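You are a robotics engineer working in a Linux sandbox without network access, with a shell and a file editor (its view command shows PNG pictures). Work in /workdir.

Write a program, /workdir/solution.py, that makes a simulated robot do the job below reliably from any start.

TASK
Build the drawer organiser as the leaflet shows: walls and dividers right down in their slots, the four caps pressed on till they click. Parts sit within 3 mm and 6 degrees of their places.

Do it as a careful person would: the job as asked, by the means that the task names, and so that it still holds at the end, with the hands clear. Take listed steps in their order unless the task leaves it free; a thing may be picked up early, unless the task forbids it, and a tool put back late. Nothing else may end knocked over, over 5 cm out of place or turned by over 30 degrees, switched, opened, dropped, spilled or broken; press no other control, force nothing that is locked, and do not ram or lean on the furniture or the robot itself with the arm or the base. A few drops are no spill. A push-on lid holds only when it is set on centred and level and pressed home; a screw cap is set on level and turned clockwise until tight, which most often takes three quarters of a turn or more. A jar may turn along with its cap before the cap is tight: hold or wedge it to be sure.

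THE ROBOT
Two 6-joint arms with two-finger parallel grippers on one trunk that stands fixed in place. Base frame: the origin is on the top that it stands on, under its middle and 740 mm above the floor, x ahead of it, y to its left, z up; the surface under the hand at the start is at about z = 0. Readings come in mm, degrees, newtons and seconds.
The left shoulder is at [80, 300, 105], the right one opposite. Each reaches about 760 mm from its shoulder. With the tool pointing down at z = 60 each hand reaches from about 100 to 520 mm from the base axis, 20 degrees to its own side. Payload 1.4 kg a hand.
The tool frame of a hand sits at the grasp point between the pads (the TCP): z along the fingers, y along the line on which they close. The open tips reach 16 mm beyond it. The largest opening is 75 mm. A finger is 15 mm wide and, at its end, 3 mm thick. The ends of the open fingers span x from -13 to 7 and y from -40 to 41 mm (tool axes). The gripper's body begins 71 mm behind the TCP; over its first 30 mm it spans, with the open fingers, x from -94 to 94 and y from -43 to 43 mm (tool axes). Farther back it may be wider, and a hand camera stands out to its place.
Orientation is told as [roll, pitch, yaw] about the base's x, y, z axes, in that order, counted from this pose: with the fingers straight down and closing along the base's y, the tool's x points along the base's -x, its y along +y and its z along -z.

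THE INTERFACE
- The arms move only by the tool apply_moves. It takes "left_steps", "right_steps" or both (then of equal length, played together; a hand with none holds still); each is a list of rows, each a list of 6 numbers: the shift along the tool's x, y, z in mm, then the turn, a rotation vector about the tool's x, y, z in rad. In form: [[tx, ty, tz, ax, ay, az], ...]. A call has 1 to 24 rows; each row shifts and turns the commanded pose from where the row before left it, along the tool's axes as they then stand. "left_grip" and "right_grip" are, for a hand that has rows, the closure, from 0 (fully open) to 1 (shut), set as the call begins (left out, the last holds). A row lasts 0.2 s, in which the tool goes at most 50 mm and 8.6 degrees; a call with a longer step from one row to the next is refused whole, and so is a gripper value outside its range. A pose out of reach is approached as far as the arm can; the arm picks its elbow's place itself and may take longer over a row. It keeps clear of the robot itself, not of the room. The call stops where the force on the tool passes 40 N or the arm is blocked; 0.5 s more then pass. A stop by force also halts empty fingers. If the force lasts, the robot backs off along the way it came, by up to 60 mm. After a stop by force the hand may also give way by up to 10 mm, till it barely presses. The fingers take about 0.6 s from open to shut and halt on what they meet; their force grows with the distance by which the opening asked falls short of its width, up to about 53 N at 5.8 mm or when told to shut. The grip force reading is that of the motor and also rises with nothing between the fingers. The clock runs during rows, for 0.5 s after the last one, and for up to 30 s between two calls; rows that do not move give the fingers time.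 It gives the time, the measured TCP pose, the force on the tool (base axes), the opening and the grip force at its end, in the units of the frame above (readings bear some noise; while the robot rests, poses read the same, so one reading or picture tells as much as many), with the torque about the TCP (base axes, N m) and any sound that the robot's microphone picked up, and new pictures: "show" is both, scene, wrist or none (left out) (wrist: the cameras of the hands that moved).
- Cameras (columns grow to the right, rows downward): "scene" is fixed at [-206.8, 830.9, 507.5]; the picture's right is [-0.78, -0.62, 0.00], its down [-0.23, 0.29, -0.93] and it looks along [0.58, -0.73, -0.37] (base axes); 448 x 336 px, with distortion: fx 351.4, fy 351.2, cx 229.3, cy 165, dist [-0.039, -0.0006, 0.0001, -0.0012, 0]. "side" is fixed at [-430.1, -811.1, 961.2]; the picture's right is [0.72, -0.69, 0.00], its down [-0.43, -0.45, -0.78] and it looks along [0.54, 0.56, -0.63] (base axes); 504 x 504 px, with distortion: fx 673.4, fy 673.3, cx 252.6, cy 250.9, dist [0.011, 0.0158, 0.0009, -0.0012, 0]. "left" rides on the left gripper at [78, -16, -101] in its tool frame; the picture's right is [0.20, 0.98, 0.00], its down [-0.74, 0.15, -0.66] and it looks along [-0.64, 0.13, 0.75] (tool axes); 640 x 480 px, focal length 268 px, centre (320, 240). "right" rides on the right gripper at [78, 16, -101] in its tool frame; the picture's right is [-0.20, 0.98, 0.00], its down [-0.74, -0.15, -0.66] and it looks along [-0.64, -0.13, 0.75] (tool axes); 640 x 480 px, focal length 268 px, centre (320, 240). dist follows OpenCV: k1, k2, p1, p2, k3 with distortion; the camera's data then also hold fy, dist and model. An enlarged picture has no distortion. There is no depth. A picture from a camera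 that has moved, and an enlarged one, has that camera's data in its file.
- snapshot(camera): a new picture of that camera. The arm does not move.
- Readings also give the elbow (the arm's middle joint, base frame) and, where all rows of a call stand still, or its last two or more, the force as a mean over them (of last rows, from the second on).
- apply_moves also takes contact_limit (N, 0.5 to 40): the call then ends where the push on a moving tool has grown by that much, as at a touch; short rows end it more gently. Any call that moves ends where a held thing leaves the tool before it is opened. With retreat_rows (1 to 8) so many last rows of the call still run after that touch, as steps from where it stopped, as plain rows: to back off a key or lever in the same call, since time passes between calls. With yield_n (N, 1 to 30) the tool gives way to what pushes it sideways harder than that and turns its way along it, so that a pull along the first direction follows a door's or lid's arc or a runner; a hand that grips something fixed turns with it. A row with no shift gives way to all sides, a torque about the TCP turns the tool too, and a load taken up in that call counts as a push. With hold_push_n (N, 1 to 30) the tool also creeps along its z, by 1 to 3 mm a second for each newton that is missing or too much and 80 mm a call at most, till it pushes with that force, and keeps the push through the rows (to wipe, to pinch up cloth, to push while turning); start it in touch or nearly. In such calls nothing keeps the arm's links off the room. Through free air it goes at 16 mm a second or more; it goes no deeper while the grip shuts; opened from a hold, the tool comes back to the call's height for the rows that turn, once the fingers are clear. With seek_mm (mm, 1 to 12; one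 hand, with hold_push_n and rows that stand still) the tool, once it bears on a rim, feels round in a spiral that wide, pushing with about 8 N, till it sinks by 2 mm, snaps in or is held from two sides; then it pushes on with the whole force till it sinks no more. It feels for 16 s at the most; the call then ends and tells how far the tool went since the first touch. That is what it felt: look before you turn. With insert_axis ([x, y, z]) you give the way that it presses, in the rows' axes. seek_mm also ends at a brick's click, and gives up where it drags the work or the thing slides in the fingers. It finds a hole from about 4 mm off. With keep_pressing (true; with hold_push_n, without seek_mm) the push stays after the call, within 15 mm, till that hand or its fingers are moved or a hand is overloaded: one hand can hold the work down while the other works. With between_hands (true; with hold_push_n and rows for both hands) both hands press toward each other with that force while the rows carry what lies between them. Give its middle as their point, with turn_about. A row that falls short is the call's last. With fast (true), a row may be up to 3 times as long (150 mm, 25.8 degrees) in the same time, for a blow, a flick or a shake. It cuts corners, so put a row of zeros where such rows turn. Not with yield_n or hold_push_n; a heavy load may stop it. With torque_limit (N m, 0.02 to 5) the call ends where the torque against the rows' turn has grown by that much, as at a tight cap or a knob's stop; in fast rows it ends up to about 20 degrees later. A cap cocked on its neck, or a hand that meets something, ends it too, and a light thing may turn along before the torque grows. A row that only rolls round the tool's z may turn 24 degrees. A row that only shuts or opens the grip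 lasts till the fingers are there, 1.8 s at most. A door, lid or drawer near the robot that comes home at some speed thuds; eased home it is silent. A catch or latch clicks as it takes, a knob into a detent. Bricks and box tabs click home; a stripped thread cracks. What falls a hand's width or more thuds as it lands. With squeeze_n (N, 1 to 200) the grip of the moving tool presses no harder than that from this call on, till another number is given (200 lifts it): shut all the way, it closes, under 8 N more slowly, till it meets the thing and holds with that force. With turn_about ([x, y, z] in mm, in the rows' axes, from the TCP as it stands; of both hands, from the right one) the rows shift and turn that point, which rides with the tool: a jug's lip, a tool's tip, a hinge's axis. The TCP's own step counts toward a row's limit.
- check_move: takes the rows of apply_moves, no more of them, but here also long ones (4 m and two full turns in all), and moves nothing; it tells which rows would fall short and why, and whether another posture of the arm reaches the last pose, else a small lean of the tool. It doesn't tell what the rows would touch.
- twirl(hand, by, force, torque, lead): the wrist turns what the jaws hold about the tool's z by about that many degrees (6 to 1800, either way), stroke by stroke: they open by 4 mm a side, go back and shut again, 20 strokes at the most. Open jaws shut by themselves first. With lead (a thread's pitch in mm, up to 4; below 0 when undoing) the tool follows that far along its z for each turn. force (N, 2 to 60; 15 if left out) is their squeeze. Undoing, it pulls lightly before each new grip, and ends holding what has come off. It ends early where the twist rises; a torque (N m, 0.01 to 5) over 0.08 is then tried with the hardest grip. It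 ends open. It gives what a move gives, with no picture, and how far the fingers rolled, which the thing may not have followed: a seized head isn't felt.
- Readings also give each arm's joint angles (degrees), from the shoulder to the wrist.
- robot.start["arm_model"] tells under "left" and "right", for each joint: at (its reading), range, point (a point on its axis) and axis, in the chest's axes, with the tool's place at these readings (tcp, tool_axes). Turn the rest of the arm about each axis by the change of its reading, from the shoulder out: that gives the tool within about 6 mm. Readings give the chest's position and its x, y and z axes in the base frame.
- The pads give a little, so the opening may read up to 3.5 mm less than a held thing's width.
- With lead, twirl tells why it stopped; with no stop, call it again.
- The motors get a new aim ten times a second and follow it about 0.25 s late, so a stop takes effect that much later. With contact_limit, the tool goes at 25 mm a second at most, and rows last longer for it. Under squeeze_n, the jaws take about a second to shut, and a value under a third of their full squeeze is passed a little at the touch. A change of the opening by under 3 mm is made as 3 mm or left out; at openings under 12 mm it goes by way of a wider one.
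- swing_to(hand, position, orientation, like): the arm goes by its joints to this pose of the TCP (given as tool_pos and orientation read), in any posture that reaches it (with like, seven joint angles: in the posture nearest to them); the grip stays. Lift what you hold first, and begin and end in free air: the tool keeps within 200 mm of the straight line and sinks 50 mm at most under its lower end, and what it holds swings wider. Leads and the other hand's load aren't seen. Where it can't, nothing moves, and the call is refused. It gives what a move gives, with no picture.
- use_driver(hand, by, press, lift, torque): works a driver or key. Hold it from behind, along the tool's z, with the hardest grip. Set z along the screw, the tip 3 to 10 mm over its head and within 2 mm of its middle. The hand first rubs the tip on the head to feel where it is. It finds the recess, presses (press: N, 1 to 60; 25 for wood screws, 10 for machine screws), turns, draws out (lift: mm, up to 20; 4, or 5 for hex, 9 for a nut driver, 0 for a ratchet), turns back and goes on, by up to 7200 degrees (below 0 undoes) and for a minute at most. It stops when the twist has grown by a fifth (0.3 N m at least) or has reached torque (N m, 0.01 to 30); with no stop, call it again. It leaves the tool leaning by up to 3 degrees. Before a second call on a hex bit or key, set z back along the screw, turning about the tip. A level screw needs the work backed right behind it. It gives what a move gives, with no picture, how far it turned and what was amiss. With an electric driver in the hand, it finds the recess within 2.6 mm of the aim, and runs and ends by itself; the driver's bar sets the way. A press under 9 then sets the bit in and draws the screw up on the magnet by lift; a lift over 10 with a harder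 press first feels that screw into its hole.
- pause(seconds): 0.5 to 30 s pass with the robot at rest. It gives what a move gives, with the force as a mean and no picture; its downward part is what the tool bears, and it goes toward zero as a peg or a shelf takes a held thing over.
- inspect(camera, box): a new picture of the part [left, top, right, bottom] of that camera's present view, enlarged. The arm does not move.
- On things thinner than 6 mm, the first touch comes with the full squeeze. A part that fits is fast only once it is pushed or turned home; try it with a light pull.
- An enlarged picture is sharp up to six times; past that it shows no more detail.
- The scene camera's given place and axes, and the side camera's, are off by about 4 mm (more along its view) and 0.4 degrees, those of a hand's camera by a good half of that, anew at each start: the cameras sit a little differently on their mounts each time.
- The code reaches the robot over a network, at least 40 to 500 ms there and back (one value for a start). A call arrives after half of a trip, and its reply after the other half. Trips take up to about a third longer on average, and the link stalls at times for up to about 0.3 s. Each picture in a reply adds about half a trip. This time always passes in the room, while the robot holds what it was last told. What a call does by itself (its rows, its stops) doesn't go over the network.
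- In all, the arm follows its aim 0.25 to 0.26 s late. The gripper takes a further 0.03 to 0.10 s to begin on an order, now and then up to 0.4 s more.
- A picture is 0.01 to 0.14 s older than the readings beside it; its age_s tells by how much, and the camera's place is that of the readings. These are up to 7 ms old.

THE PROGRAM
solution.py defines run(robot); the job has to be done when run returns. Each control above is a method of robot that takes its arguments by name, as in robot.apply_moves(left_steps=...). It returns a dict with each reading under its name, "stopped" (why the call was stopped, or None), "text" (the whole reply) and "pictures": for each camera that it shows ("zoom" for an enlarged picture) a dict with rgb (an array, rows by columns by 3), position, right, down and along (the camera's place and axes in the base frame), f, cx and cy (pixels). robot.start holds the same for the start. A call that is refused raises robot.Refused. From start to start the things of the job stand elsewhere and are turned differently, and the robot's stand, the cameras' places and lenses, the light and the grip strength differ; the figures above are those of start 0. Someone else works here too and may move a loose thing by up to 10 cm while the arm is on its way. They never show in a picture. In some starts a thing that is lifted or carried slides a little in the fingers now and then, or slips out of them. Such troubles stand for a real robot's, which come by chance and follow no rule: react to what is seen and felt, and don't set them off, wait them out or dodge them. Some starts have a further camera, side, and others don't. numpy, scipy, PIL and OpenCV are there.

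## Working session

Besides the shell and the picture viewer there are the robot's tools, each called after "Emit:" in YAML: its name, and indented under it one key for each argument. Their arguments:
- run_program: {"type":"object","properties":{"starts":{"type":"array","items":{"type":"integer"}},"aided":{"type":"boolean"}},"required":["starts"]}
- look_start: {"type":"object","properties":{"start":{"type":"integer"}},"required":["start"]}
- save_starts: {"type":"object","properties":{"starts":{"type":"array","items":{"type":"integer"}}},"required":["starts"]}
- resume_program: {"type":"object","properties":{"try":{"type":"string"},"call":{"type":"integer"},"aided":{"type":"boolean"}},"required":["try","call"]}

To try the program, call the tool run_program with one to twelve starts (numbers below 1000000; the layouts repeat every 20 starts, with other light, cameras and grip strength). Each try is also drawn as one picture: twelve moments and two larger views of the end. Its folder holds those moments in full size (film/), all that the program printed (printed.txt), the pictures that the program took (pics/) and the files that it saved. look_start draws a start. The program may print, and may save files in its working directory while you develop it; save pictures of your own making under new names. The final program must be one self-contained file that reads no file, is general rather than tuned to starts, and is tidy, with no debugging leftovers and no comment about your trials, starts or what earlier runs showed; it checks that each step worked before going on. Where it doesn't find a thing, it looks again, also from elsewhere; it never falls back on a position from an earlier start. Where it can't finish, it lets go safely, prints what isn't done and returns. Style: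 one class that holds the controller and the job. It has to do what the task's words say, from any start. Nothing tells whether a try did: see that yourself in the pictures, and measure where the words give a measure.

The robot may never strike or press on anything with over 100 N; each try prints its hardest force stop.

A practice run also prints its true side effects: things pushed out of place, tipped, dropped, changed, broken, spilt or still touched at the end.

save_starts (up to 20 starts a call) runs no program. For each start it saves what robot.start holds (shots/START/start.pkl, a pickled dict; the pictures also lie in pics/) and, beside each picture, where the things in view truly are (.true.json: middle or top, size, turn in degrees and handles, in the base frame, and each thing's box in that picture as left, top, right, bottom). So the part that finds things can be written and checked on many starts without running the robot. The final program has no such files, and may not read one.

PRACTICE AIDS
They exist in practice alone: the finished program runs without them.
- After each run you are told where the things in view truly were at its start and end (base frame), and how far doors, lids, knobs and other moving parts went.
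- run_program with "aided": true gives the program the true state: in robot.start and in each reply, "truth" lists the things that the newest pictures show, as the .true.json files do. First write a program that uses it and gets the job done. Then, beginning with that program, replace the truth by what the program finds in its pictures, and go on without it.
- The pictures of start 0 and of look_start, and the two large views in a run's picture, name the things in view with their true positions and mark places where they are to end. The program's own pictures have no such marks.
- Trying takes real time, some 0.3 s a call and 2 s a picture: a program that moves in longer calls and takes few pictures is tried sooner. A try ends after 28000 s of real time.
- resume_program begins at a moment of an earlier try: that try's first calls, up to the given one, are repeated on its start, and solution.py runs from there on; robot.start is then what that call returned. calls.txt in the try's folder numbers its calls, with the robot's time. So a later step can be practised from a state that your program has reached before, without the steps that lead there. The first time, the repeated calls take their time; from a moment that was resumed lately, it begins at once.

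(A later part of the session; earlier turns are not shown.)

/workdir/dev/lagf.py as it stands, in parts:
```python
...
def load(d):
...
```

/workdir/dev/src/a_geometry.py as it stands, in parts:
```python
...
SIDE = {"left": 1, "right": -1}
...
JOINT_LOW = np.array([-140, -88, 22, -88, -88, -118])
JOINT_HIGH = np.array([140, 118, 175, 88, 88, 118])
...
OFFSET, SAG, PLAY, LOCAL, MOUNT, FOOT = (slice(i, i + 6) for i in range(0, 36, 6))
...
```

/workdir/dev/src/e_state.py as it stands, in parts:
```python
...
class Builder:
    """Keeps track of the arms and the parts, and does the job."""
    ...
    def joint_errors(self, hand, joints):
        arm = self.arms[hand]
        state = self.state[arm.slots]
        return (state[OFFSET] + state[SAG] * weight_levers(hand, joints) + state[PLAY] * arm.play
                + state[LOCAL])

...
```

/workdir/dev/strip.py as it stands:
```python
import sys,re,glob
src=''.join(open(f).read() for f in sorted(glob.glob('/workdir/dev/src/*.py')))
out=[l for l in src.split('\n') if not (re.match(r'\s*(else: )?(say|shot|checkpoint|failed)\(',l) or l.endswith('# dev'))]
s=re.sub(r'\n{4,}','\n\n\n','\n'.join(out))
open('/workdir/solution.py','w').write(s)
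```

```bash
cd /workdir/dev; sed -n 290,550p src/j_job.py; cat devkit.py main.py
```

```text
                                       for hand in SIDE])

    def nudge(self, part):
        """Pushes a part that no hand can use as it lies towards a spot where one can grip it."""
        room = self.room(part)
        ways = self.free_ways(part.shape, part.pose, room, 280)
        poses = pose(position=ways) @ part.pose
        cost = self.grip_costs(part, poses, self.room(part, built=True)).min((0, 2), initial=25)
        for way in ways[np.argsort(cost + norm(ways) / 40 + norm(poses[:, :3, 3] - [330, 0, 0]) / 25)[:25]]:
            gone = self.slide(part.shape, part.pose, way * min(1, 90 / norm(way)), room)
            if gone is not None:
                part.pose = shift(*gone) @ part.pose
                return

    def draw_bottom(self):
        """Slides the bottom nearer if a wall's place is at the end of the arms' reach."""
        def worst(way):
            (kind, place), moved = far[0], inverse(self.bottom()) @ shift(*way) @ self.bottom()
            return min(self.hardship(kind, moved @ place, False), 12)

        far = sorted(self.open_places(STEPS[1]), key=lambda item: -(self.bottom() @ item[1])[0, 3])[:1]
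        now = worst(np.zeros(3)) if far else 0
        if now < 3:
            return
        carried = [part for part in self.parts if part.state == "loose"
                   and self.over_bottom(middle_of(part.shape, part.pose))]
        room = self.room(*carried, bottom=False)
        ways = self.free_ways(self.assembly, self.bottom(), room, 46)
        cost = np.array([worst(way) + way[0] / 200 + norm(way) / 80 for way in ways])
        for index in np.argsort(cost)[:8]:
            gone = self.slide(self.assembly, self.bottom(), ways[index], room) if cost[index] < now else None
            if gone is not None:
                self.state[-3:-1] += gone[:2]
                self.unsettle(8, 4)
                for part in carried:
                    part.pose, part.sure = shift(*gone) @ part.pose, False
                self.view_assembly()
                return

    # -----------------------------------------------------------------------------------------
    # The job

    def open_places(self, kinds):
        return [(kind, place) for kind in kinds for place in PLACES[kind] if not any(
            norm(part.place[:3, 3] - place[:3, 3]) < 1 for part in self.all_of(kind, "placed"))]

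    def next_step(self):
        return next((kinds for kinds in STEPS if self.open_places(kinds)), None)

    def hardship(self, kind, place, bottom=True):
        """What it costs the better hand to put a part into this place."""
        grasps, room = GRASPS[kind], self.room(*self.parts, bottom=bottom)
        return min((grasps.cost + self.seat_effort(hand, kind, place, grasps.poses, room)).min()
                   for hand in SIDE)

    def choose_direction(self):
        """Turns the bottom's frame half round if the notched panels are easier to bring that way."""
        costs = []
        for _ in range(2):
            self.state[-1] += 180
            costs.append(sum(min(self.plan(self.all_of(kind, "loose")[0], place).cost, 50)
                             for kind in ("long wall", "long divider") for place in PLACES[kind]))
        say("direction", np.array(costs))
        self.state[-1] += 180 * (costs[0] < costs[1])

    def in_the_way(self):
        """The loose parts that lie where the organiser is to stand, or too near to be gripped later."""
        site, parts = make_room([(SITE, self.bottom())]), []
        for part in self.parts:
            if part.state == "loose" and part.failures < 5 and not self.in_rack(part):
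                gap = clearance(site, part.pose[None], dots(part.shape), False)[0]
                if gap < 4 or (gap < 35 and part.kind == "cap" and np.isinf(
                        self.grip_costs(part, part.pose[None], self.room(part, built=True))).all()):
                    parts.append(part)
        return parts

    def move_aside(self, part):
        """Takes a part that isn't needed yet to a free spot."""
        costs = self.grip_costs(part, part.pose[None], self.room(part))[:, 0]
        costs += self.random.uniform(0, 2, costs.shape) * part.failures
        side, grasp = np.unravel_index(costs.argmin(), costs.shape)
        hand, failures = list(SIDE)[side], part.failures
        say("ASIDE", self.robot.n, part.kind, part.pose[:3, 3], float(costs.min()))
        if np.isinf(costs.min()):
            self.nudge(part)
        elif self.pick_up(hand, part, GRASPS[part.kind].poses[grasp]):
            self.lay_down(hand)
        part.sure, part.failures = False, failures + 1

    def make_sure(self, part):
        """Examines a loose part. One that doesn't show, or is still doubtful after failed moves,
        counts as lost."""
        fit = self.examine(part, part.pose)
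        found = fit and (fit.sure or part.sought or part.failures < 2)
        part.state, part.pose = ("loose", fit.pose) if found else ("lost", part.pose)
        part.sure, part.sought = True, False

    def look_again(self, kind):
        """Brings what is known of the parts of this kind up to date."""
        for part in self.all_of(kind, "loose"):
            spare = any(other.sure for other in self.all_of(kind, "loose"))
            if not part.sure and (part.failures or not spare):
                self.make_sure(part)
        lost = self.all_of(kind, "lost")
        if lost and not (all(part.sought for part in lost) and self.all_of(kind, "loose")):
            below = middle_of(SHAPES[kind], lost[0].pose) * [1, 1, 0] + [0, 0, 30]
            self.find_lost(kind, self.look_round(5) + self.look_at(below, 130, count=4))
        # A part that slipped from the fingers may have fallen into its place.
        for part, (_, place) in product(self.all_of(kind, "loose"), self.open_places([kind])):
            gaps = apart(part.shape, self.bottom() @ place @ ALIKE[kind], part.pose)
            if gaps.min() < 4:
                self.note_placed(part, place @ ALIKE[kind][gaps.argmin()])

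    def choose(self, kinds, parts):
        """The plan for the hardest open place that one of these parts can be brought to, or None."""
        places = sorted(self.open_places(kinds), key=lambda item: -self.hardship(*item))
        places.sort(key=lambda item: not (parts[0].state == "held" and item[1] is self.aim))
        best = Record(cost=np.inf)
        for care, (kind, place) in product((1, .3), places):
            for part in parts:
                if part.kind == kind and best.cost > 4.5:
                    plan = self.plan(part, place, care)
                    if plan.cost < best.cost:
                        best, best.part, self.aim = plan, part, place
            if best.cost < np.inf:
                return best
        return None

    def advance(self, kinds):
        """Makes one move towards filling a place of these kinds."""
        holder = [hand for hand in SIDE if self.holding(hand)]
        for kind in () if holder else kinds:
            self.look_again(kind)
        strays = [] if holder else self.in_the_way()
        if strays and not strays[-1].sure:
            return self.make_sure(strays[-1])
        if len(strays) > 1 or strays and strays[0].kind not in kinds:
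            return self.move_aside(strays[-1])
        loose = strays or [part for kind in kinds for part in self.all_of(kind, "loose")]
        parts = [self.arms[hand].part for hand in holder] or [part for part in loose if part.sure]
        if not parts:
            return
        plan = self.choose(kinds, parts)
        if holder and (plan is None or parts[0].failures > 3):
            say("LAY DOWN", self.robot.n)
            return self.lay_down(holder[0])
        if plan is None:
            part = min(loose, key=lambda part: (part.sure, part.failures))
            if part.sure and part.failures and self.in_rack(part):
                self.draw_bottom()
            elif part.sure and part.failures:
                self.nudge(part)
            part.sure, part.failures = False, part.failures + 1
            return
        part = plan.part
        say("PLAN", self.robot.n, part.kind, part.state, part.pose[:3, 3].round(), "->", self.aim[:2, 3], plan.hand, plan.move, float(plan.cost), clock())
        if not holder:
            done = self.pick_up(plan.hand, part, plan.grasp)
        elif plan.move == "put":
            done = self.put(plan.hand, plan.goal)
        elif plan.move == "set down":
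            done = self.set_down(plan.hand, plan.goal)
        else:
            done = self.hand_over(plan.hand, plan.goal, plan.next_grasp)
        part.failures = 0 if done else part.failures + 1
        failed(self, done)
        if part.state == "placed" and part.kind == "cap" and not part.clicked:
            self.press_cap(part)

    def view_assembly(self, part=None):
        """Two views of the whole assembly, or of one part of it."""
        views = []
        for hand in [*SIDE] * 2:
            middle, distance = self.bottom()[:3, 3] + [0, 0, 60], 280
            if part:
                middle, distance = middle_of(part.shape, self.whereabouts(part)), 150 + part.shape.radius
            if len(views) < 2 and self.go_to_see(hand, middle, views, 1, distance):
                view = self.follow_bottom(hand, bool(views))
                if view and part:
                    view = self.view(hand, middle + (part.shape.radius + 15) * COMPASS)
                if view:
                    view.seen_from = inverse(self.bottom()) @ view.pose
                    views.append(view)
        for view in views:
            view.pose = self.bottom() @ view.seen_from
        return views

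    def review(self):
        """Checks that every placed part sits right down. One that doesn't is pressed, and at last
        counts as loose again. Returns whether all was well."""
        views, well, self.shaken = self.view_assembly(), True, False
        if not views:
            raise RuntimeError("the bottom was lost from sight")
        fits = [(part, self.check_seat(part, views)) for part in self.parts if part.state == "placed"]
        for part, fit in fits:
            if fit.quality < .4 or fit.heights.max() > 2:
                fit = self.check_seat(part, self.view_assembly(part) or views)
            gone, high = fit.quality < .25 and fit.count > 20, fit.heights.max() > 2.2
            if gone or high and part.pushes > 2:
                say("UNSEATED", part.kind)
                self.note_placed(part, None)
                part.pose, part.sure, part.failures, part.pushes, part.clicked = fit.pose, False, 1, 0, False
            elif part.kind == "cap" and not part.clicked and part.pushes < 5:
                self.press_cap(part)
            elif high:
                say("HIGH", part.kind)
                foot, top = FEET[part.kind][fit.heights.argmax()], part.shape.solids[0, 1, 2]
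                self.push_home(part, np.array([.7 * foot[0], 0, top + fit.heights.max()]), (8, 15))
            else:
                continue
            well = False
        return well

    def build(self):
        self.get_bearings()
        self.survey()
        self.draw_bottom()
        self.choose_direction()
        idle = 0
        while idle < PATIENCE:
            kinds, placed = self.next_step(), sum(part.state == "placed" for part in self.parts)
            if kinds:
                checkpoint(self, kinds[0][:4] + kinds[0][-4:])
                self.advance(kinds)
            elif self.review():
                return
            idle = 0 if sum(part.state == "placed" for part in self.parts) > placed else idle + 1
            empty = not any(self.holding(hand) for hand in SIDE)
            if empty and self.next_step() and (self.shaken or self.next_step() != kinds):
                self.review()
        raise RuntimeError("no progress after many tries")

    def stand_back(self):
        """Lays down whatever is still held and takes both hands clear."""
        for hand in SIDE:
            if self.holding(hand):
                self.lay_down(hand)
        for hand in SIDE:
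            self.rest(hand)

    def run(self):
        for stage in (self.build, self.stand_back):
            try:
                stage()
            except Exception as trouble:
                say("TRACE", __import__("traceback").format_exc())
                print("Stopped:", trouble)
        undone = [kind for kind, _ in self.open_places(PLACES)]
        undone += ["click of a cap" for cap in self.all_of("cap", "placed") if not cap.clicked]
        print("Not done: " + ", ".join(undone) if undone else "The organiser is built.")


def run(robot):
    Builder(robot).run()

# ======================================= dev only
import pickle, time, os, resource
np.set_printoptions(precision=2,suppress=True,linewidth=190); cv2.setNumThreads(1)
class Counting:
    def __init__(s,r): s.r=r; s.n=0; s.start=r.start; s.Refused=r.Refused; s.truth=r.start.get('truth'); s.log=[]
    def __getattr__(s,name):
        def f(**k):
            s.n+=1; r=getattr(s.r,name)(**k); s.truth=r.get('truth') or s.truth
            with open('log.txt','a') as o:
                hs=[h for h in SIDE if h+'_steps' in k]
                o.write('%d %s '%(s.n,name)+' '.join('%s rows %d pos %s F %s M %s w %s J %s'%(h,len(k[h+'_steps']),r[h+'_tool_pos'],r[h+'_force'],r[h+'_moment'],r[h+'_grip_width'],r[h+'_joint angles']) for h in hs)+' '+' / '.join(l for l in r['text'].split('\n') if not l.startswith(('left_','right_','chest','time','truth')))[:300]+'\n')
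            if r.get('stopped'): say('[%d] STOP'%s.n,r['stopped'])
            for l in r['text'].split('\n'):
                if 'sound' in l or 'hear' in l: say('[%d]'%s.n,l)
            return r
        return f
def canvas(v,k=1,g=.7): return cv2.resize(np.uint8(255*np.clip(v.image[...,::-1]/255.,0,1)**g),None,fx=k,fy=k,interpolation=cv2.INTER_CUBIC)
def overlay(v,pieces,col=(0,255,0),r=5):
    img=canvas(v)
    for i,(sh,T) in enumerate(pieces):
        ix=visible_edges(v,sh,T,pieces[:i]+pieces[i+1:])
        for u in project(v,carry(T,sh.points[ix]))[0]: cv2.circle(img,tuple(np.int32(u*8)),r,col,-1,cv2.LINE_AA,3)
    return img
def deg(x): return np.r_[x[:3],x[3:]/RAD]
T0=time.time(); CKS=set()
def clock(): return 't%.0f cpu%.0f mb%d'%((time.time()-T0)/60,time.process_time(),resource.getrusage(resource.RUSAGE_SELF).ru_maxrss/1024)
def say(*a):
    with open('say.txt','a') as o: print(*[np.round(x,1).ravel() if isinstance(x,np.ndarray) else '%.2f'%x if isinstance(x,float) else x for x in a],file=o)
MAXCALLS=1450
def checkpoint(b,name):
    if b.robot.n>MAXCALLS and name!='end': raise RuntimeError('too many calls (dev)')
    if name in CKS: return
    CKS.add(name); pickle.dump(({k:v for k,v in b.__dict__.items() if k not in('robot','reply')},b.robot.n),open(f'ck_{name}.pkl','wb')); say('checkpoint',name,b.robot.n,clock())
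def restore(b,path):
    d,n=pickle.load(open(path,'rb')); b.__dict__.update(d); b.robot.n=n
def verdict(b):
    checkpoint(b,'end'); print('failed',open('say.txt').read().count('FAILED'))
def pack(v):
    d={k:x for k,x in vars(v).items() if k not in('image','distances','gold','free','between')}
    d.update({k:cv2.imencode('.png',np.uint8(np.clip(getattr(v,k)+.5*(k=='image'),0,255)))[1] for k in('image','free','between')}); return d
def shot(b,vs,pieces,tag,prior=None,others=()):
    cv2.imwrite('o%04d_%s.jpg'%(b.robot.n,tag),np.hstack([overlay(v,pieces) for v in vs[-4:]]))
    kind=[k for k in SHAPES if SHAPES[k].radius==pieces[0][0].radius]
    if prior is not None: pickle.dump(dict(views=[pack(v) for v in vs],kind=kind[0],prior=prior,fit=pieces[0][1],others=[(s.boxes,s.solids,T) for s,T in others],truth=b.robot.truth,bottom=b.bottom(),tools={h:b.tool(h) for h in SIDE}),open('v%04d_%s.pkl'%(b.robot.n,tag),'wb'))
_send=Builder.send
def send(s,hand,*a,**k):
    ok=_send(s,hand,*a,**k); arm=s.arms[hand]
    with open('lag.txt','a') as o: print(s.robot.n,hand,*np.round(arm.joints,2),*np.round(solve_joints(hand,arm.command)-arm.joints,2),file=o)
    return ok
Builder.send=send
FAILS=[0]; MAXFAIL=9
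def failed(b,done):
    if done: return
    say('FAILED',b.robot.n); FAILS[0]+=1
    if FAILS[0]>=MAXFAIL: raise RuntimeError('too many failures (dev)')
def resume(robot,path):
    b=Builder(Counting(robot)); restore(b,path)
    for p in b.parts: p.shape=SHAPES[p.kind]; p.__dict__.update({**vars(make_part(p.kind,p.pose)),**vars(p)})
    b.racks=[(RACKS[i][0],T) for i,(_,T) in enumerate(b.racks)]; b.assembly=joined([(SHAPES['bottom'],EYE)]+[(p.shape,p.place) for p in b.parts if p.state=='placed'])
    Builder.get_bearings=Builder.survey=Builder.choose_direction=lambda s:0
    return b
def run(robot):
    b=Builder(Counting(robot))
    try: b.run()
    finally: verdict(b)
```

```bash
cd /workdir/dev; export OMP_NUM_THREADS=1 OPENBLAS_NUM_THREADS=1; cat sy.py | head -30; python3 - <<'E'
import pickle
s=pickle.load(open('/workdir/shots/0/start.pkl','rb'))
import json
print(json.dumps(s['arm_model']['left'])[:1500])
E
grep -n "FAILED\|PLAN" ../runs/041_start220/say.txt | tail -30
```

```text
# sy.py RUN [from [to]] [-v]: condensed say.txt
import re,sys,glob
a=[x for x in sys.argv[1:] if x!='-v']; v='-v' in sys.argv
lo=int(a[1]) if len(a)>1 else 0; hi=int(a[2]) if len(a)>2 else 10**6
for d in sorted(glob.glob('/workdir/runs/'+a[0]+'*')):
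    print('==',d[14:]); on=lo==0
    for l in open(d+'/say.txt'):
        m=re.match(r'PLAN (\d+)',l)
        if m: on=lo<=int(m.group(1))<hi
        if on and (v or not l.startswith(('lower','over','in ','plate','grip miss','width','witness','rack')) and not (l.startswith('hold') and 'SLID' not in l)): print(re.sub(r' +',' ',l.strip()).replace('[ ','[')[:130])
{"at": [0.42, 25.57, 0.0, 78.1, 77.01, 89.74, 0.47], "range": [[-148.0, 173.0], [-88.0, 118.0], [0.0, 0.0], [2.0, 175.0], [-88.0, 88.0], [2.0, 178.0], [-118.0, 118.0]], "point": [[60.0, 300.0, -40.9], [80.0, 299.8, 0.0], [80.0, 299.8, 0.0], [193.9, 299.0, 238.2], [446.2, 297.2, 238.6], [484.8, 296.9, 164.1], [444.9, 297.0, 129.3]], "axis": [[0.0, 0.0, -1.0], [0.0073, 1.0, 0.0], [0.0, 0.0, 0.0], [0.0073, 1.0, 0.0], [0.0073, 1.0, 0.0], [0.9999, -0.0073, -0.0119], [0.0119, 0.0045, 0.9999]], "slides": [false, false, false, false, false, false, false], "tcp": [399.3, 296.4, -1.2], "tool_axes": [[-0.9999, -0.0009, 0.0119], [-0.001, 1.0, -0.0045], [-0.0119, -0.0045, -0.9999]]}
80:PLAN 259 post held [354. 133.  17.] -> [-123.  -88.] left put 0.96 t9 cpu39 mb409
91:PLAN 276 post loose [383. 227.  17.] -> [-123.   88.] left put 1.24 t10 cpu40 mb409
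95:PLAN 283 post held [384. 228.  18.] -> [-123.   88.] left put 0.73 t10 cpu40 mb409
115:PLAN 306 short wall loose [ 332. -245.    9.] -> [123.   0.] right put 1.79 t11 cpu42 mb409
119:PLAN 312 short wall held [ 333. -245.    9.] -> [123.   0.] right put 1.15 t11 cpu42 mb409
132:PLAN 333 long wall loose [228. 257.   8.] -> [ 0. 88.] left put 1.43 t12 cpu43 mb409
136:PLAN 345 long wall held [228. 256.   8.] -> [ 0. 88.] left put 0.88 t12 cpu43 mb409
156:PLAN 368 short wall loose [ 323. -292.    9.] -> [-123.    0.] right put 1.33 t13 cpu44 mb409
160:PLAN 377 short wall held [ 324. -292.    9.] -> [-123.    0.] right put 0.81 t13 cpu44 mb409
200:PLAN 428 long wall loose [274. 258.   8.] -> [  0. -88.] left put 2.52 t16 cpu47 mb409
204:PLAN 437 long wall held [275. 258.   8.] -> [  0. -88.] left put 1.68 t16 cpu48 mb409
215:FAILED 447
216:PLAN 447 long wall held [275. 258.   8.] -> [  0. -88.] left put 6.65 t17 cpu49 mb409
250:FAILED 516
251:PLAN 516 long wall held [275. 258.   8.] -> [  0. -88.] left put 9.33 t20 cpu51 mb409
285:FAILED 585
286:PLAN 585 long wall held [275. 258.   8.] -> [  0. -88.] left put 11.20 t23 cpu53 mb409
320:FAILED 656
346:PLAN 699 long wall loose [399.  52.   3.] -> [  0. -88.] left hand over 14.67 t28 cpu62 mb420
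350:FAILED 713
354:PLAN 719 long wall loose [397.  37.   3.] -> [  0. -88.] left hand over 15.77 t28 cpu66 mb420
359:FAILED 739
363:PLAN 745 long wall loose [395.  33.   3.] -> [  0. -88.] left hand over 16.34 t29 cpu70 mb420
367:FAILED 764
371:PLAN 771 long wall loose [394.  33.   3.] -> [  0. -88.] left hand over 14.49 t29 cpu74 mb420
375:PLAN 785 long wall held [397.  31.   5.] -> [  0. -88.] left hand over 9.84 t30 cpu75 mb420
379:FAILED 792
380:PLAN 792 long wall held [397.  31.   5.] -> [  0. -88.] left hand over 9.97 t30 cpu76 mb420
385:PLAN 809 long wall held [311.  80. 138.] -> [  0. -88.] right put 0.94 t31 cpu76 mb420
390:FAILED 812
```

```bash
cd /workdir/dev; for s in 224 225 226 229; do echo == $s; grep -n -B7 "FAILED" ../runs/041_start$s/say.txt | cut -c1-200; done
```

```text
== 224
92-sight post left q 0.83 255 [-0.7  1.1 -0.3  0.1  0.1  0.3]
93-grip miss [-0.   0.2  0.4]
94-width 23.20
95-PLAN 293 post held [374.  23.  22.] -> [123. -88.] left hand over 10.03 t13 cpu66 mb414
96-hold 1 0.12 0.71 220 mv 10.20 SLID [ 4.2 -0.2  6.9  0.3  2.9 -0.3]
97-witness [1.] [-150.2  -30.2  179. ]
98-hold 2 0.75 0.76 451 mv 0.11  [-0.  -0.  -0.   0.3  0.1 -0. ]
99:FAILED 299
--
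247-witness [1.] [ 87.3 250.5  76. ]
248-calibrate left 0.79 907
249-plate left 1 [0.3 0.3 0. ]
250-calibrate right 0.84 618
251-plate right 0 [0.  0.1 0. ]
252-calibrate left 0.78 447
253-hold 2 0.23 0.77 311 mv 14.11 SLID [ 3.5 -0.  -2.5  0.4  7.  -0.2]
254:FAILED 533
== 225
444-sight cap left q 0.83 43 [ 2.5  1.  -2.2  2.6 -1.2  0.5]
445-grip miss [ 0.6 -0.3  1.7]
446-width 22.80
447-PLAN 861 cap held [522. 236.   7.] -> [123. -88.] left hand over 12.98 t32 cpu92 mb404
448-hold 1 0.67 0.85 41 mv 3.23 SLID [ 1.1  0.  -2.4 -0.5  1.6 -0.2]
449-witness [-0.2] [ -95.4 -122.9   99.2]
450-hold 2 0.74 0.76 99 mv 0.26  [ 0.6 -0.1 -0.8  0.2  0.2 -0. ]
451:FAILED 866
== 226
53-PLAN 173 post loose [410. 247.  20.] -> [-123.   88.] left set down 6.50 t7 cpu36 mb400
54-sight post left q 0.85 189 [ 1.   0.6 -1.2 -0.   0.3  0. ]
55-grip miss [ 0.8 -0.5 -0.6]
56-width 23.30
57-PLAN 184 post held [411. 247.  19.] -> [-123.   88.] left set down 6.10 t7 cpu38 mb400
58-witness [1.2] [  -2.6 -194.5  160.1]
59-hold 2 0.44 0.48 315 mv 0.90  [ 0.9  0.2 -1.5 -0.   0.3 -0.1]
60:FAILED 190
--
221-witness [-0.3] [ 13.4 214.4  39.7]
222-calibrate left 0.80 192
223-plate left 1 [0.2 0.  0.1]
224-calibrate right 0.83 371
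225-plate right 0 [-0.1 -0.  -0. ]
226-calibrate left 0.87 72
227-hold 2 0.20 0.85 332 mv 21.70 SLID [ 6.6  0.2 -2.1  0.2 10.1 -0.2]
228:FAILED 466
--
241-witness [0.] [ 48.3 272.5  66.9]
242-calibrate left 0.78 204
243-plate left 1 [ 0.2 -0.1 -0.1]
244-calibrate right 0.83 446
245-plate right 0 [-0.6 -0.5  0.1]
246-calibrate left 0.84 30
247-hold 2 0.27 0.78 321 mv 11.10 SLID [ 2.7  0.1 -1.   0.1  5.2 -0.2]
248:FAILED 500
--
420-grip miss [ 0.   0.1 -0.3]
421-width 22.90
422-PLAN 761 cap held [530.  43.  16.] -> [-123.   88.] left hand over 12.94 t30 cpu89 mb400
423-hold 1 0.42 0.86 23 mv 3.23 SLID [-2.  -0.3  2.1 -0.5 -3.3  0. ]
424-witness [0.7] [-131.1   29.   117.3]
425-calibrate right 0.86 801
426-hold 2 0.83 0.89 65 mv 0.05  [ 0.4 -0.1 -0.3 -0.2 -1.6 -0.1]
427:FAILED 768
== 229
145-witness [0.9] [ 81.3 223.9  71.3]
146-calibrate left 0.70 436
147-plate left 1 [-0.2 -0.4 -0.2]
148-calibrate right 0.79 508
149-plate right 0 [0.2 0.2 0.1]
150-calibrate left 0.74 289
151-hold 2 0.79 0.79 260 mv 0.02  [ 0.3  0.  -1.5  0.2  0.1 -0. ]
152:FAILED 363
--
282-witness [-0.2] [ 79.2 205.3  45.4]
283-calibrate left 0.76 596
284-plate left 1 [ 0.8  0.5 -0.1]
285-calibrate right 0.83 804
286-plate right 0 [-0.4 -0.2  0. ]
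287-calibrate left 0.69 236
288-hold 2 0.82 0.81 207 mv 0.06  [ 0.2  0.2 -1.2  0.1 -0.2 -0.2]
289:FAILED 533
--
315-witness [0.1] [104.6 238.9  59.4]
316-calibrate left 0.81 713
317-plate left 1 [ 0.8  1.1 -0.1]
318-calibrate right 0.82 859
319-plate right 0 [-0.3 -0.5 -0. ]
320-calibrate left 0.79 362
321-hold 2 0.31 0.79 260 mv 12.69 SLID [-11.5  -0.3  -1.    0.8  -1.5  -0.8]
322:FAILED 579
```

```bash
cd /workdir/dev; awk '$1>=428 && $1<=530' ../runs/041_start220/lag.txt | grep left | cut -c1-120 | head -70; sed -n 200,250p ../runs/041_start220/say.txt | cut -c1-150
```

```text
430 left 7.96 -10.36 128.2 59.23 -18.88 86.14 0.06 -0.09 0.03 0.23 -0.24 -0.16
432 left 7.84 -8.56 131.9 54.07 -18.86 85.96 -0.24 0.23 0.02 0.01 -0.15 -0.43
433 left 7.61 -7.11 134.87 49.71 -18.85 86.06 -0.04 0.23 -0.28 0.21 -0.17 -0.41
434 left 7.55 -7.33 134.91 49.84 -18.96 85.95 0.08 0.49 -0.79 0.49 -0.17 -0.6
435 left 7.76 -6.96 134.32 49.89 -19.0 85.62 0.01 0.34 -0.71 0.71 -0.13 -0.46
436 left 7.74 -6.49 133.92 50.45 -18.95 85.44 0.03 -0.14 -0.31 0.16 -0.18 -0.27
437 left 7.95 -9.22 127.67 59.47 -18.96 85.32 -0.06 -0.39 -0.6 0.83 0.01 -0.04
440 left -71.63 51.57 32.29 81.71 19.15 -105.58 -0.09 0.35 -1.0 1.28 0.43 -0.51
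449 left -70.57 53.28 29.67 80.8 15.54 -106.85 0.17 0.44 -0.6 3.26 -0.22 -0.19
455 left -68.65 37.36 60.69 62.71 11.59 -107.66 0.11 -0.6 1.2 -3.93 -0.5 -0.01
456 left -68.65 36.75 61.82 61.76 11.41 -107.53 0.02 -0.4 0.92 -3.89 -0.62 0.14
457 left -68.9 36.67 62.41 61.02 11.55 -107.58 0.19 0.38 0.34 -3.15 -0.89 0.28
458 left -68.68 36.66 62.07 61.08 11.19 -107.48 -0.0 0.66 -0.22 -3.2 -0.68 0.29
459 left -68.85 36.68 62.12 61.03 11.21 -107.41 0.12 0.92 -0.38 -3.17 -0.6 0.27
460 left -68.71 36.85 61.79 61.3 11.13 -107.4 -0.03 0.9 -0.22 -3.43 -0.45 0.23
461 left -70.0 48.2 42.3 77.49 15.61 -106.93 -0.34 2.25 -1.13 -1.95 -0.18 0.25
462 left -69.09 37.46 61.07 62.92 11.66 -107.24 0.18 -0.55 0.64 -4.13 -0.48 -0.1
463 left -69.04 36.6 62.63 61.3 11.32 -107.26 0.26 -0.1 -0.22 -3.32 -0.45 -0.09
464 left -68.87 36.67 62.17 61.37 11.34 -107.32 0.17 0.48 -0.63 -3.39 -0.44 -0.02
465 left -68.91 37.07 61.23 61.44 11.32 -107.32 0.11 0.48 -0.08 -3.47 -0.41 0.05
466 left -68.91 37.17 61.41 61.34 11.39 -107.27 0.04 0.4 0.46 -3.38 -0.45 0.07
467 left -69.14 37.07 61.69 61.09 11.27 -107.23 0.18 0.41 0.54 -3.12 -0.36 0.07
468 left -70.39 48.28 42.06 77.9 15.82 -106.61 -0.29 2.37 -1.26 -2.11 -0.36 0.13
469 left -70.17 48.28 42.11 80.89 15.76 -106.67 -0.21 -0.01 -0.05 -2.99 0.06 0.05
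470 left -70.3 49.12 37.63 82.3 15.59 -106.71 0.15 0.81 -1.03 2.7 0.17 0.02
472 left -70.13 53.78 29.15 80.58 15.25 -106.92 -0.05 0.35 -0.66 3.78 -0.03 -0.01
478 left -68.91 37.04 59.89 66.97 11.18 -107.34 0.16 -0.31 1.84 -7.74 -0.32 -0.15
479 left -69.0 37.04 61.6 66.05 11.27 -107.36 0.26 -0.41 1.0 -7.81 -0.52 -0.11
480 left -68.86 36.85 61.54 66.08 10.89 -107.38 0.14 -0.33 1.06 -7.85 -0.32 -0.05
481 left -68.9 36.86 61.59 65.99 11.12 -107.3 0.13 -0.25 1.02 -7.76 0.06 -0.07
482 left -68.92 36.71 62.24 65.39 11.09 -107.3 0.11 -0.02 0.36 -7.16 0.07 -0.07
483 left -68.94 36.89 61.14 65.65 11.35 -107.3 0.1 0.14 0.56 -7.42 -0.18 -0.08
484 left -70.34 48.44 42.66 81.62 14.68 -106.81 -0.22 2.1 -1.78 -5.64 0.54 0.27
485 left -68.81 37.68 59.95 67.01 11.22 -107.55 0.13 -0.75 1.57 -7.92 -0.35 -0.06
486 left -68.82 36.62 61.5 65.74 11.11 -107.62 0.2 -0.29 0.88 -7.48 -0.4 0.09
487 left -68.66 36.61 61.74 65.51 10.96 -107.35 0.1 0.58 0.64 -7.26 -0.3 -0.01
488 left -68.7 37.35 60.57 65.95 10.97 -107.31 0.05 0.31 0.91 -7.69 -0.21 -0.11
489 left -68.65 37.21 61.7 65.63 10.89 -107.48 -0.08 -0.2 0.69 -7.39 -0.05 -0.05
490 left -68.83 37.1 60.73 65.5 11.01 -107.43 0.0 -0.21 0.75 -7.24 0.14 -0.07
491 left -70.21 49.02 41.67 82.16 14.82 -106.9 -0.26 1.69 -1.15 -6.07 0.4 0.22
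492 left -70.15 48.0 43.48 83.2 14.51 -106.76 -0.06 1.02 -1.81 -1.04 0.31 -0.14
493 left -70.3 47.48 44.27 83.1 14.35 -106.67 0.0 0.0 0.0 0.0 0.0 0.0
495 left -70.3 52.52 31.35 81.2 15.08 -106.99 -0.09 1.79 -3.44 3.72 -0.06 0.26
501 left -69.22 37.06 60.78 66.55 11.89 -107.15 0.16 -0.57 1.6 -7.77 -0.5 0.03
502 left -69.31 36.81 61.22 65.9 11.64 -107.23 0.34 -0.71 2.0 -8.08 -0.56 0.19
503 left -69.08 36.73 61.41 65.77 11.72 -106.89 0.24 -0.76 1.81 -7.95 -0.7 0.01
504 left -69.1 36.72 61.46 65.72 11.69 -106.97 0.21 -0.81 1.77 -7.9 -0.8 -0.14
505 left -69.19 36.54 61.4 65.66 11.6 -107.03 0.26 -0.67 1.82 -7.84 -0.82 -0.14
506 left -69.1 36.77 61.7 65.35 11.46 -107.43 0.16 -0.0 1.53 -7.53 -0.68 0.24
507 left -70.55 48.55 42.43 81.46 15.45 -106.72 -0.16 1.46 -0.39 -6.14 0.23 0.41
508 left -69.21 37.31 60.27 66.8 12.05 -107.39 0.22 -1.14 2.68 -8.45 -0.65 0.16
509 left -69.01 35.84 62.54 65.05 11.62 -107.26 0.18 -0.31 1.25 -7.49 -0.69 0.29
510 left -69.05 36.31 62.28 65.18 11.5 -107.2 0.17 0.12 1.51 -7.62 -0.61 0.41
511 left -69.05 36.32 62.23 65.23 11.5 -107.2 0.14 0.16 1.58 -7.69 -0.53 0.55
512 left -69.12 36.87 61.59 65.51 11.54 -106.79 0.17 -0.35 2.22 -7.99 -0.49 0.27
513 left -69.1 36.86 61.48 65.69 11.55 -107.29 0.14 -0.86 2.32 -8.17 -0.45 0.13
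514 left -70.51 48.03 43.44 81.06 15.36 -106.83 -0.19 1.45 -0.41 -6.26 0.33 0.46
515 left -70.38 48.54 41.85 82.93 15.16 -107.01 -0.13 -0.52 1.59 -1.87 0.2 0.19
516 left -70.48 48.26 42.7 83.07 15.15 -107.01 0.0 0.0 0.0 0.0 0.0 0.0
518 left -70.61 52.53 31.03 81.41 15.96 -106.69 0.03 0.77 -0.97 2.3 -0.47 0.16
524 left -69.41 36.64 61.65 66.45 12.59 -107.8 0.19 -0.34 1.05 -7.78 -1.04 0.11
525 left -69.24 36.22 62.44 65.57 11.8 -107.85 0.15 -0.07 1.1 -7.87 -0.84 0.43
526 left -69.24 36.06 62.8 65.35 11.75 -107.55 0.11 0.52 0.73 -7.65 -0.79 0.46
527 left -69.23 36.05 63.69 64.57 11.78 -107.54 0.06 0.95 -0.23 -6.87 -0.82 0.53
528 left -69.23 36.26 62.58 64.85 11.78 -107.31 0.0 1.02 -0.08 -7.15 -0.81 0.39
529 left -69.29 36.31 62.59 64.81 11.71 -107.62 0.02 1.0 0.26 -7.18 -0.75 0.06
530 left -70.64 47.76 43.62 80.91 15.59 -107.07 -0.26 1.97 -1.09 -5.83 0.26 0.3
PLAN 428 long wall loose [274. 258.   8.] -> [  0. -88.] left put 2.52 t16 cpu47 mb409
sight long wall left q 0.79 149 [ 0.7  0.2  0.6  0.2  0.1 -0.5]
grip miss [ 1.  -0.  -0.1]
width 5.50
PLAN 437 long wall held [275. 258.   8.] -> [  0. -88.] left put 1.68 t16 cpu48 mb409
calibrate left 0.83 486
plate left 1 [-0.1 -1.  -0.1]
hold 1 0.60 0.91 80 mv 25.81 SLID [-0.3  0.5 11.4  0.7  7.2  0.2]
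witness [-0.2] [ -65.8 -216.3   54.6]
calibrate right 0.86 523
plate right 1 [0.5 0.3 0.3]
calibrate left 0.84 487
plate left 0 [ 0.   0.1 -0.2]
calibrate right 0.84 347
hold 2 0.46 0.80 225 mv 15.51 SLID [ 0.4 -0.7 -9.  -0.1 -3.1  0.1]
FAILED 447
PLAN 447 long wall held [275. 258.   8.] -> [  0. -88.] left put 6.65 t17 cpu49 mb409
witness [-0.3] [ -85.7 -164.6   71.4]
calibrate right 0.91 252
plate right 1 [-0.2  0.4 -0.1]
calibrate left 0.84 396
plate left 0 [0.1 0.3 0.1]
calibrate right 0.95 260
hold 2 0.78 0.80 185 mv 0.11  [-0.6 -0.3 -1.2 -0.1  0.1  0.1]
over [-4.4  7.7 60.3 -4.5  8.  56. ]
in 461 [-1.4 11.9 55.1 -1.4 12.9 54.9]
over [-5.9  5.7 58.9 -6.   5.6 55.1]
in 468 [-4.1 11.8 55.4 -4.1 12.5 55.6]
witness [-0.2] [-110.  -106.8   64.6]
calibrate right 0.80 220
plate right 1 [ 0.2 -0.5  0.2]
calibrate left 0.85 394
plate left 0 [-1.6  0.4 -0.3]
calibrate right 0.82 214
hold 2 0.82 0.85 207 mv 0.25  [ 0.7 -0.   0.3 -0.   0.2  0. ]
over [-9.4 22.5 61.2 -9.6 23.5 52.9]
in 484 [-11.6  28.7  54.  -11.8  29.2  44.5]
over [-8.3 20.7 61.7 -8.5 21.5 52.7]
in 491 [-10.1  28.5  53.7 -10.3  29.1  44.5]
witness [-0.3] [ -79.3 -168.1   65.2]
calibrate right 0.90 203
plate right 1 [-0. -0.  0.]
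calibrate left 0.83 397
plate left 0 [-0.2  0.5 -0.1]
calibrate right 0.93 210
hold 2 0.82 0.82 183 mv 0.25  [ 0.3 -0.2 -0.4 -0.1 -0.5  0.1]
over [-10.4  23.   60.7 -10.6  22.4  50.9]
in 507 [-10.   27.2  54.5 -10.1  27.   46.5]
over [-10.2  23.7  61.  -10.4  23.9  51.1]
in 514 [-10.5  28.8  54.4 -10.7  28.3  45.8]
FAILED 516
```

```bash
cd /workdir/dev; cat dbg.py | head -30; cat build.sh mockall.sh; ls ../runs | awk -F_ '{print $1}' | uniq -c | tail -12; df -h /workdir | tail -1
```

```text
import glob,pickle,os,time
HERE=os.path.dirname(os.path.abspath('/workdir/dev/dbg.py'))
SRC='/tmp/all_src%d.py'%(os.getpid()%2 if 0 else os.getpid()); open(SRC,'w').write(''.join(open(f).read() for f in sorted(glob.glob('/workdir/dev/src/*.py'))))
exec(compile(open(SRC).read(),SRC,'exec')); import atexit; atexit.register(os.remove,SRC)
np.set_printoptions(precision=2,suppress=True,linewidth=190); cv2.setNumThreads(1)
def canvas(v,k=1,g=.7): return cv2.resize(np.uint8(255*np.clip(v.image[...,::-1]/255.,0,1)**g),None,fx=k,fy=k,interpolation=cv2.INTER_CUBIC)
def draw(v,pieces,k=1,img=None,col=(0,255,0),r=6):
    if img is None: img=canvas(v,k)
    for i,(sh,T) in enumerate(pieces):
        ix=visible_edges(v,sh,T,pieces[:i]+pieces[i+1:])
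        for u in project(v,carry(T,sh.points[ix]))[0]: cv2.circle(img,tuple(np.int32(((u+.5)*k-.5)*8)),r,col,-1,cv2.LINE_AA,3)
    return img
def grid(ims,cols,out='/workdir/dev/m.png',size=None):
    if size: ims=[cv2.resize(i,size,interpolation=cv2.INTER_AREA) for i in ims]
    ims=list(ims)
    while len(ims)%cols: ims.append(ims[0]*0)
    cv2.imwrite(out,np.vstack([np.hstack(ims[i:i+cols]) for i in range(0,len(ims),cols)]))
def survey(s): return pickle.load(open(glob.glob(f'/workdir/runs/00[78]_start{s}/log.pkl')[0],'rb'))
def plane(v,T,x0,x1,y0,y1,k):
    X,Y=np.meshgrid(np.arange(x0,x1,1/k),np.arange(y1,y0,-1/k)); u=project(v,carry(T,np.dstack([X,Y,0*X])))[0]
    return cv2.remap(canvas(v),np.float32(u),None,cv2.INTER_CUBIC)
#!/bin/bash
# build.sh [extra files appended after devkit]; without arguments: the final program
cd /workdir/dev
if [ $# = 0 ]; then python3 strip.py; else cat src/*.py devkit.py "$@" > ../solution.py; fi
python3 -m py_compile ../solution.py && wc -l ../solution.py
#!/bin/bash
# mockall.sh RUNGLOB... : mock each run's surveyed world, two at a time; prints the unusual moves
export OMP_NUM_THREADS=1 OPENBLAS_NUM_THREADS=1; cd /workdir/dev
ls -d $(for a in "$@"; do echo ../runs/$a*; done) | xargs -P2 -I{} sh -c 'timeout 500 python3 mock.py {}/ck_postpost.pkl > /tmp/mock_$(basename {}).txt 2>&1'
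for d in $(for a in "$@"; do ls -d ../runs/$a*; done); do f=/tmp/mock_$(basename $d).txt; echo "== $(basename $d) $(grep -c PLAN $f) moves"; grep -v 'PLAN.* put [0-5]\.\|^direction\|PLAN.*held.*\(put\|down\|over\)' $f | sed 's/  */ /g; s/\[ /[/g' | cut -c1-110 | tail -${N:-14}; done
      2 030
      2 031
      1 032
      1 033
      1 034
      6 035
      8 036
     10 037
     10 038
     10 039
     10 040
     10 041
/dev/vda        252G   10G   72G  13% /
```

```bash
cd /workdir/dev; export OMP_NUM_THREADS=1 OPENBLAS_NUM_THREADS=1; cat > lim.py <<'E'
exec(open('dbg.py').read())
import sys
for d in sorted(sum((glob.glob('/workdir/runs/'+a+'*') for a in sys.argv[1:]),[])):
    if not os.path.exists(d+'/lag.txt') or not os.path.exists(d+'/ck_end.pkl'): continue
    class U(pickle.Unpickler):
        def find_class(s,m,n):
            try: return super().find_class(m,n)
            except Exception: return globals()[n]
    st,_=U(open(d+'/ck_end.pkl','rb')).load()
    b=Builder.__new__(Builder); b.__dict__.update(st)
    L=[l.split() for l in open(d+'/lag.txt')]
    for hand in SIDE:
        A=np.array([[float(x) for x in l[:1]+l[2:]] for l in L if l[1]==hand])
        J,lag=A[:,1:7],A[:,7:]
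        T=J+b.joint_errors(hand,J)
        rt=np.minimum(T-JOINT_LOW,JOINT_HIGH-T); rr=np.minimum(J-JOINT_LOW,JOINT_HIGH-J)
        print(d[14:],hand[0],'off',b.state[b.arms[hand].slots][OFFSET].round(1),'min true room',rt.min(0).round(0),'read',rr.min(0).round(0))
        for i in np.flatnonzero(((rt<2.5)|(rr<2.5)).any(1))[:4]:
            k=np.minimum(rt[i],rr[i]).argmin()
            print('      ',int(A[i,0]),'J',k+1,'read %.1f true %.1f lag %.1f'%(J[i,k],T[i,k],lag[i,k]))
E
python3 lim.py 038 041
```

```text
038_start180 l off [ 0.9 -0.1  0.2  5.8 -1.1 -5.1] min true room [18. 31. 14. -1. 32.  2.] read [17. 30. 13.  5. 31.  7.]
       12 J 4 read 80.2 true 86.0 lag -0.2
       66 J 4 read 79.8 true 85.7 lag 0.2
       68 J 4 read 80.1 true 85.9 lag -0.1
       212 J 4 read 82.9 true 88.7 lag 2.1
038_start180 r off [-0.2  0.1 -0.3  4.2  2.2  1. ] min true room [55. 25. 15.  3. 24.  7.] read [55. 24. 15.  8. 26.  8.]
038_start181 l off [ 0.7  0.4  0.2  1.  -0.6  1.8] min true room [62. 37. -3.  5. 33.  8.] read [61. 37. -3.  6. 34. 10.]
       164 J 3 read 18.9 true 19.2 lag 3.1
       165 J 3 read 20.9 true 21.1 lag 1.1
       166 J 3 read 20.6 true 20.8 lag 1.4
       167 J 3 read 19.6 true 19.8 lag 2.4
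038_start181 r off [ 0.3 -0.4  0.5 -0.7  2.  -1.7] min true room [16. 30. 14.  4. 23.  7.] read [16. 30. 14.  4. 25.  8.]
038_start182 l off [-0.   0.4 -0.5  0.5 -0.6  3.2] min true room [57. 49. 17.  4. 31.  6.] read [57. 49. 17.  5. 30.  9.]
038_start182 r off [-0.   0.6 -0.1  0.1 -0.4 -2.1] min true room [20. 38. 14.  5. 25.  7.] read [20. 37. 14.  6. 25.  9.]
038_start183 l off [-0.3 -0.2  0.2  0.6  1.2 -1.8] min true room [60. 58.  3.  3. 25.  7.] read [60. 58.  3.  3. 26.  8.]
038_start183 r off [ 0.3  0.4 -0.1  0.8 -1.4  1. ] min true room [61. 41. 14.  3. 28.  9.] read [62. 40. 14.  4. 27.  8.]
038_start184 l off [-1.1  0.   0.3  0.3  1.7 -0.2] min true room [69. 61. 12.  8. 33.  8.] read [70. 62. 12.  8. 34.  8.]
038_start184 r off [-0.5 -0.3 -0.1  3.4 -1.2 -0.7] min true room [66. 25.  6.  3. 24.  8.] read [66. 25.  6.  7. 22.  8.]
038_start185 l off [ 0.2 -0.1  0.   0.3  0.  -5.1] min true room [56. 36.  2.  1. 23.  3.] read [55. 36.  2.  1. 23.  8.]
       185 J 3 read 24.4 true 24.4 lag -1.7
       715 J 4 read 86.0 true 86.4 lag -0.8
       783 J 4 read 87.1 true 87.4 lag 0.9
038_start185 r off [ 0.4  0.3 -0.1 -1.2  0.2 -1.3] min true room [56. 33.  5.  6. 18.  9.] read [56. 33.  6.  5. 18. 10.]
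038_start186 l off [-0.2  0.3  0.3 -2.  -0.7 -4.5] min true room [60. 63. 18.  7. 22.  5.] read [60. 62. 18.  6. 23.  9.]
038_start186 r off [-0.3  0.5 -0.3 -0.5  0.1  1.4] min true room [59. 45. 16.  4. 25. 10.] read [59. 44. 16.  3. 25. 10.]
038_start187 l off [-0.5  0.5  0.   1.1  0.1  1.8] min true room [67. 49.  8. -0. 24.  4.] read [67. 49.  8.  1. 24.  6.]
       216 J 4 read 87.2 true 88.3 lag 0.8
038_start187 r off [-0.7  0.2  0.   3.1  0.4  4. ] min true room [62. 19.  8.  4. 32. 12.] read [62. 18.  8.  7. 33.  8.]
038_start195 l off [-0.5  0.2  0.3 -4.4  0.2 -0.6] min true room [70. 63. 12.  8. 22. 11.] read [70. 63. 12.  4. 21. 10.]
038_start195 r off [-0.6 -0.3  1.  -3.6  0.5 -0.8] min true room [44. 29. 11. 11. 27.  7.] read [44. 29. 10.  7. 26.  8.]
038_start197 l off [-0.1 -0.3  0.2  0.5 -1.2 -1.1] min true room [67. 39.  3.  6. 24.  7.] read [67. 39.  2.  6. 22.  8.]
       858 J 3 read 24.4 true 24.6 lag -2.4
038_start197 r off [-0.9  0.2  0.2  1.8  1.3 -0.6] min true room [29. 32.  4.  4. 26.  9.] read [28. 32.  4.  6. 27.  8.]
041_start220 l off [ 0.5 -0.2  0.2  5.5 -1.3 -4.8] min true room [61. 61.  7. -2. 26.  4.] read [61. 62.  7.  4. 26.  9.]
       70 J 4 read 80.0 true 85.7 lag -0.0
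       440 J 4 read 81.7 true 87.3 lag 1.3
       449 J 4 read 80.8 true 86.4 lag 3.3
       469 J 4 read 80.9 true 86.5 lag -3.0
041_start220 r off [-0.7  0.2 -0.2  4.2  2.2  0.5] min true room [66. 61. 32.  3. 22. 10.] read [66. 61. 32.  7. 24. 10.]
041_start221 l off [ 0.6  0.1  0.2  1.1 -0.6  2. ] min true room [69. 60. 15.  6. 20.  6.] read [68. 61. 14.  8. 20.  8.]
041_start221 r off [ 0.1 -0.5  0.4 -0.7  2.1 -1.8] min true room [30. 22. 14.  9. 21.  7.] read [30. 23. 14.  8. 23.  9.]
041_start222 l off [-0.   0.7 -0.5  0.4 -0.6  3.1] min true room [60. 58. 15.  7. 28.  6.] read [60. 57. 16.  7. 28.  8.]
041_start222 r off [-0.1  0.5  0.3 -0.1 -0.3 -2.3] min true room [67. 22. 13.  6. 23. 10.] read [67. 22. 14.  6. 22. 13.]
041_start223 l off [-0.4 -0.  -0.   0.7  1.1 -1.8] min true room [60. 63. 13.  5. 30.  6.] read [60. 63. 13.  5. 31.  8.]
041_start223 r off [ 0.2  0.4 -0.1  0.7 -1.3  1.2] min true room [48. 16. 17.  7. 26.  7.] read [49. 16. 17.  8. 25.  8.]
041_start224 l off [-1.1  0.1  0.4  0.2  1.7 -0.3] min true room [56. 62. 12.  7. 26. 10.] read [57. 63. 12.  8. 24.  9.]
041_start224 r off [-0.6 -0.  -0.2  3.4 -1.2 -0.7] min true room [22. 23. -1.  4. 25. 12.] read [22. 23. -1.  7. 24. 13.]
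       709 J 3 read 21.5 true 21.3 lag 0.5
041_start225 l off [ 0.3  0.   0.2  0.2 -0.  -5.4] min true room [45. 33. 11.  7. 29. 10.] read [44. 33. 11.  7. 29.  7.]
041_start225 r off [ 0.3  0.5 -0.2 -1.2  0.2 -0.8] min true room [61. 59.  1.  9. 23.  8.] read [62. 59.  2.  7. 23.  8.]
       687 J 3 read 23.5 true 23.4 lag -0.2
041_start226 l off [-0.2  0.2  0.4 -2.  -0.6 -4.1] min true room [59. 60. 23. 10. 22.  4.] read [59. 60. 22.  8. 23.  9.]
041_start226 r off [-0.3  0.3 -0.2 -0.5  0.   1.7] min true room [15. 33. 13.  5. 28. 15.] read [15. 33. 13.  5. 28. 13.]
041_start227 l off [-0.5  0.6  0.1  1.  -0.   1.6] min true room [70. 59. 11.  1. 30.  2.] read [70. 60. 11.  2. 30.  4.]
       154 J 4 read 86.0 true 87.0 lag 1.0
       166 J 6 read 114.1 true 115.6 lag 0.3
       167 J 6 read 114.0 true 115.6 lag -0.0
041_start227 r off [-0.8  0.2  0.1  3.1  0.4  3.4] min true room [67. 42.  3.  3. 34. 11.] read [66. 42.  3.  6. 34. 11.]
041_start228 l off [ 1.   0.4  0.9 -1.1 -1.8  0.5] min true room [70. 63. 17.  9. 19. 10.] read [69. 63. 16.  8. 20. 10.]
041_start228 r off [ 0.7  0.3 -0.2 -1.1 -1.2  0.1] min true room [53. 28. 10.  5. 21. 10.] read [53. 28. 11.  4. 20. 10.]
041_start229 l off [ 1.1 -0.1  0.   3.2  1.   3.4] min true room [58. 54. 16.  4. 26.  5.] read [57. 54. 16.  7. 25.  9.]
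041_start229 r off [ 1.7  0.4  0.1 -1.2 -1.8 -0. ] min true room [53. 33. 20.  9. 26.  8.] read [55. 33. 20.  8. 25.  8.]
```

```bash
cd /workdir/runs; for s in 224 227; do echo == $s; awk '$2=="right" && $6+$12>84 {print}' 041_start$s/lag.txt | head; done; 
```

```text
== 224
709 right 33.45 56.83 21.46 78.71 -16.06 -7.13 -0.03 0.34 0.54 7.3 -0.2 -0.2
== 227
677 right 27.52 53.41 24.75 79.17 -16.8 -80.69 -0.07 1.04 0.01 5.92 0.13 0.12
```

```bash
cd /workdir/dev; grep -n "joint_room\|JOINT_LOW\|JOINT_HIGH" src/*.py mock.py drops.py; grep -n "REST\b\|CALIBRATION_POSES =\|OVERVIEW_POSES =" -A3 src/d_grasps.py src/b_shapes.py src/c_z_find.py | head -40
```

```text
src/a_geometry.py:91:JOINT_LOW = np.array([-140, -88, 22, -88, -88, -118])
src/a_geometry.py:92:JOINT_HIGH = np.array([140, 118, 175, 88, 88, 118])
src/a_geometry.py:136:def joint_room(joints):
src/a_geometry.py:137:    return np.minimum(joints - JOINT_LOW, JOINT_HIGH - joints).min(-1)
src/f_motion.py:34:        return self.send(hand, links(hand, np.clip(joints, JOINT_LOW, JOINT_HIGH))[-1], **options)
src/f_motion.py:43:        reached = np.cumprod(joint_room(joints) > min(-3, joint_room(self.arms[hand].joints) - 3)) > 0
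src/f_motion.py:121:            plans.append(list(np.clip([a, between, b], JOINT_LOW + 3, JOINT_HIGH - 3)))
src/f_motion.py:140:        path = self.route(hand, goal, opening or arm.opening) if joint_room(goal) > -1 else None
src/g_look.py:41:        keep, spheres = (joint_room(joints) > 8) & (tools[:, 2, 2] < -.35), self.bulk(hand, 0)
src/h_plan.py:8:        return joint_room(solve_joints(hand, inverse(self.foot(hand)) @ tools) - offsets)
src/i_insert.py:22:            side = max((1, -1), key=lambda side: joint_room(self.joints_for(hand, at(side, LEAN, 0, 0))))
src/d_grasps.py:147:REST = np.array([55, -25, 105, 70, 0, 0])
src/d_grasps.py-148-MIRROR = {"left": np.ones(6), "right": np.array([-1, 1, 1, 1, -1, -1])}
src/d_grasps.py-149-
src/d_grasps.py-150-# Joint angles of the left arm from which it sees the middle of the table, and all of its half.
src/d_grasps.py:151:CALIBRATION_POSES = np.array([(-20, 3, 78, 70, -30, 102), (-42, 10, 76, 78, -20, 105),
src/d_grasps.py-152-                              (-45, -15, 110, 78, 0, 0), (-70, 0, 75, 76, 42, -102),
src/d_grasps.py-153-                              (-28, -10, 82, 80, 33, -95)])
src/d_grasps.py:154:OVERVIEW_POSES = np.array([(5, -10, 82, 80, 33, -95), (-28, -10, 82, 80, 33, -95),
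src/d_grasps.py-155-                           (-20, 3, 78, 70, -30, 102), (10, -8, 85, 75, -28, 105),
src/d_grasps.py-156-                           (35, -8, 85, 75, -28, 105)])
src/d_grasps.py-157-
```

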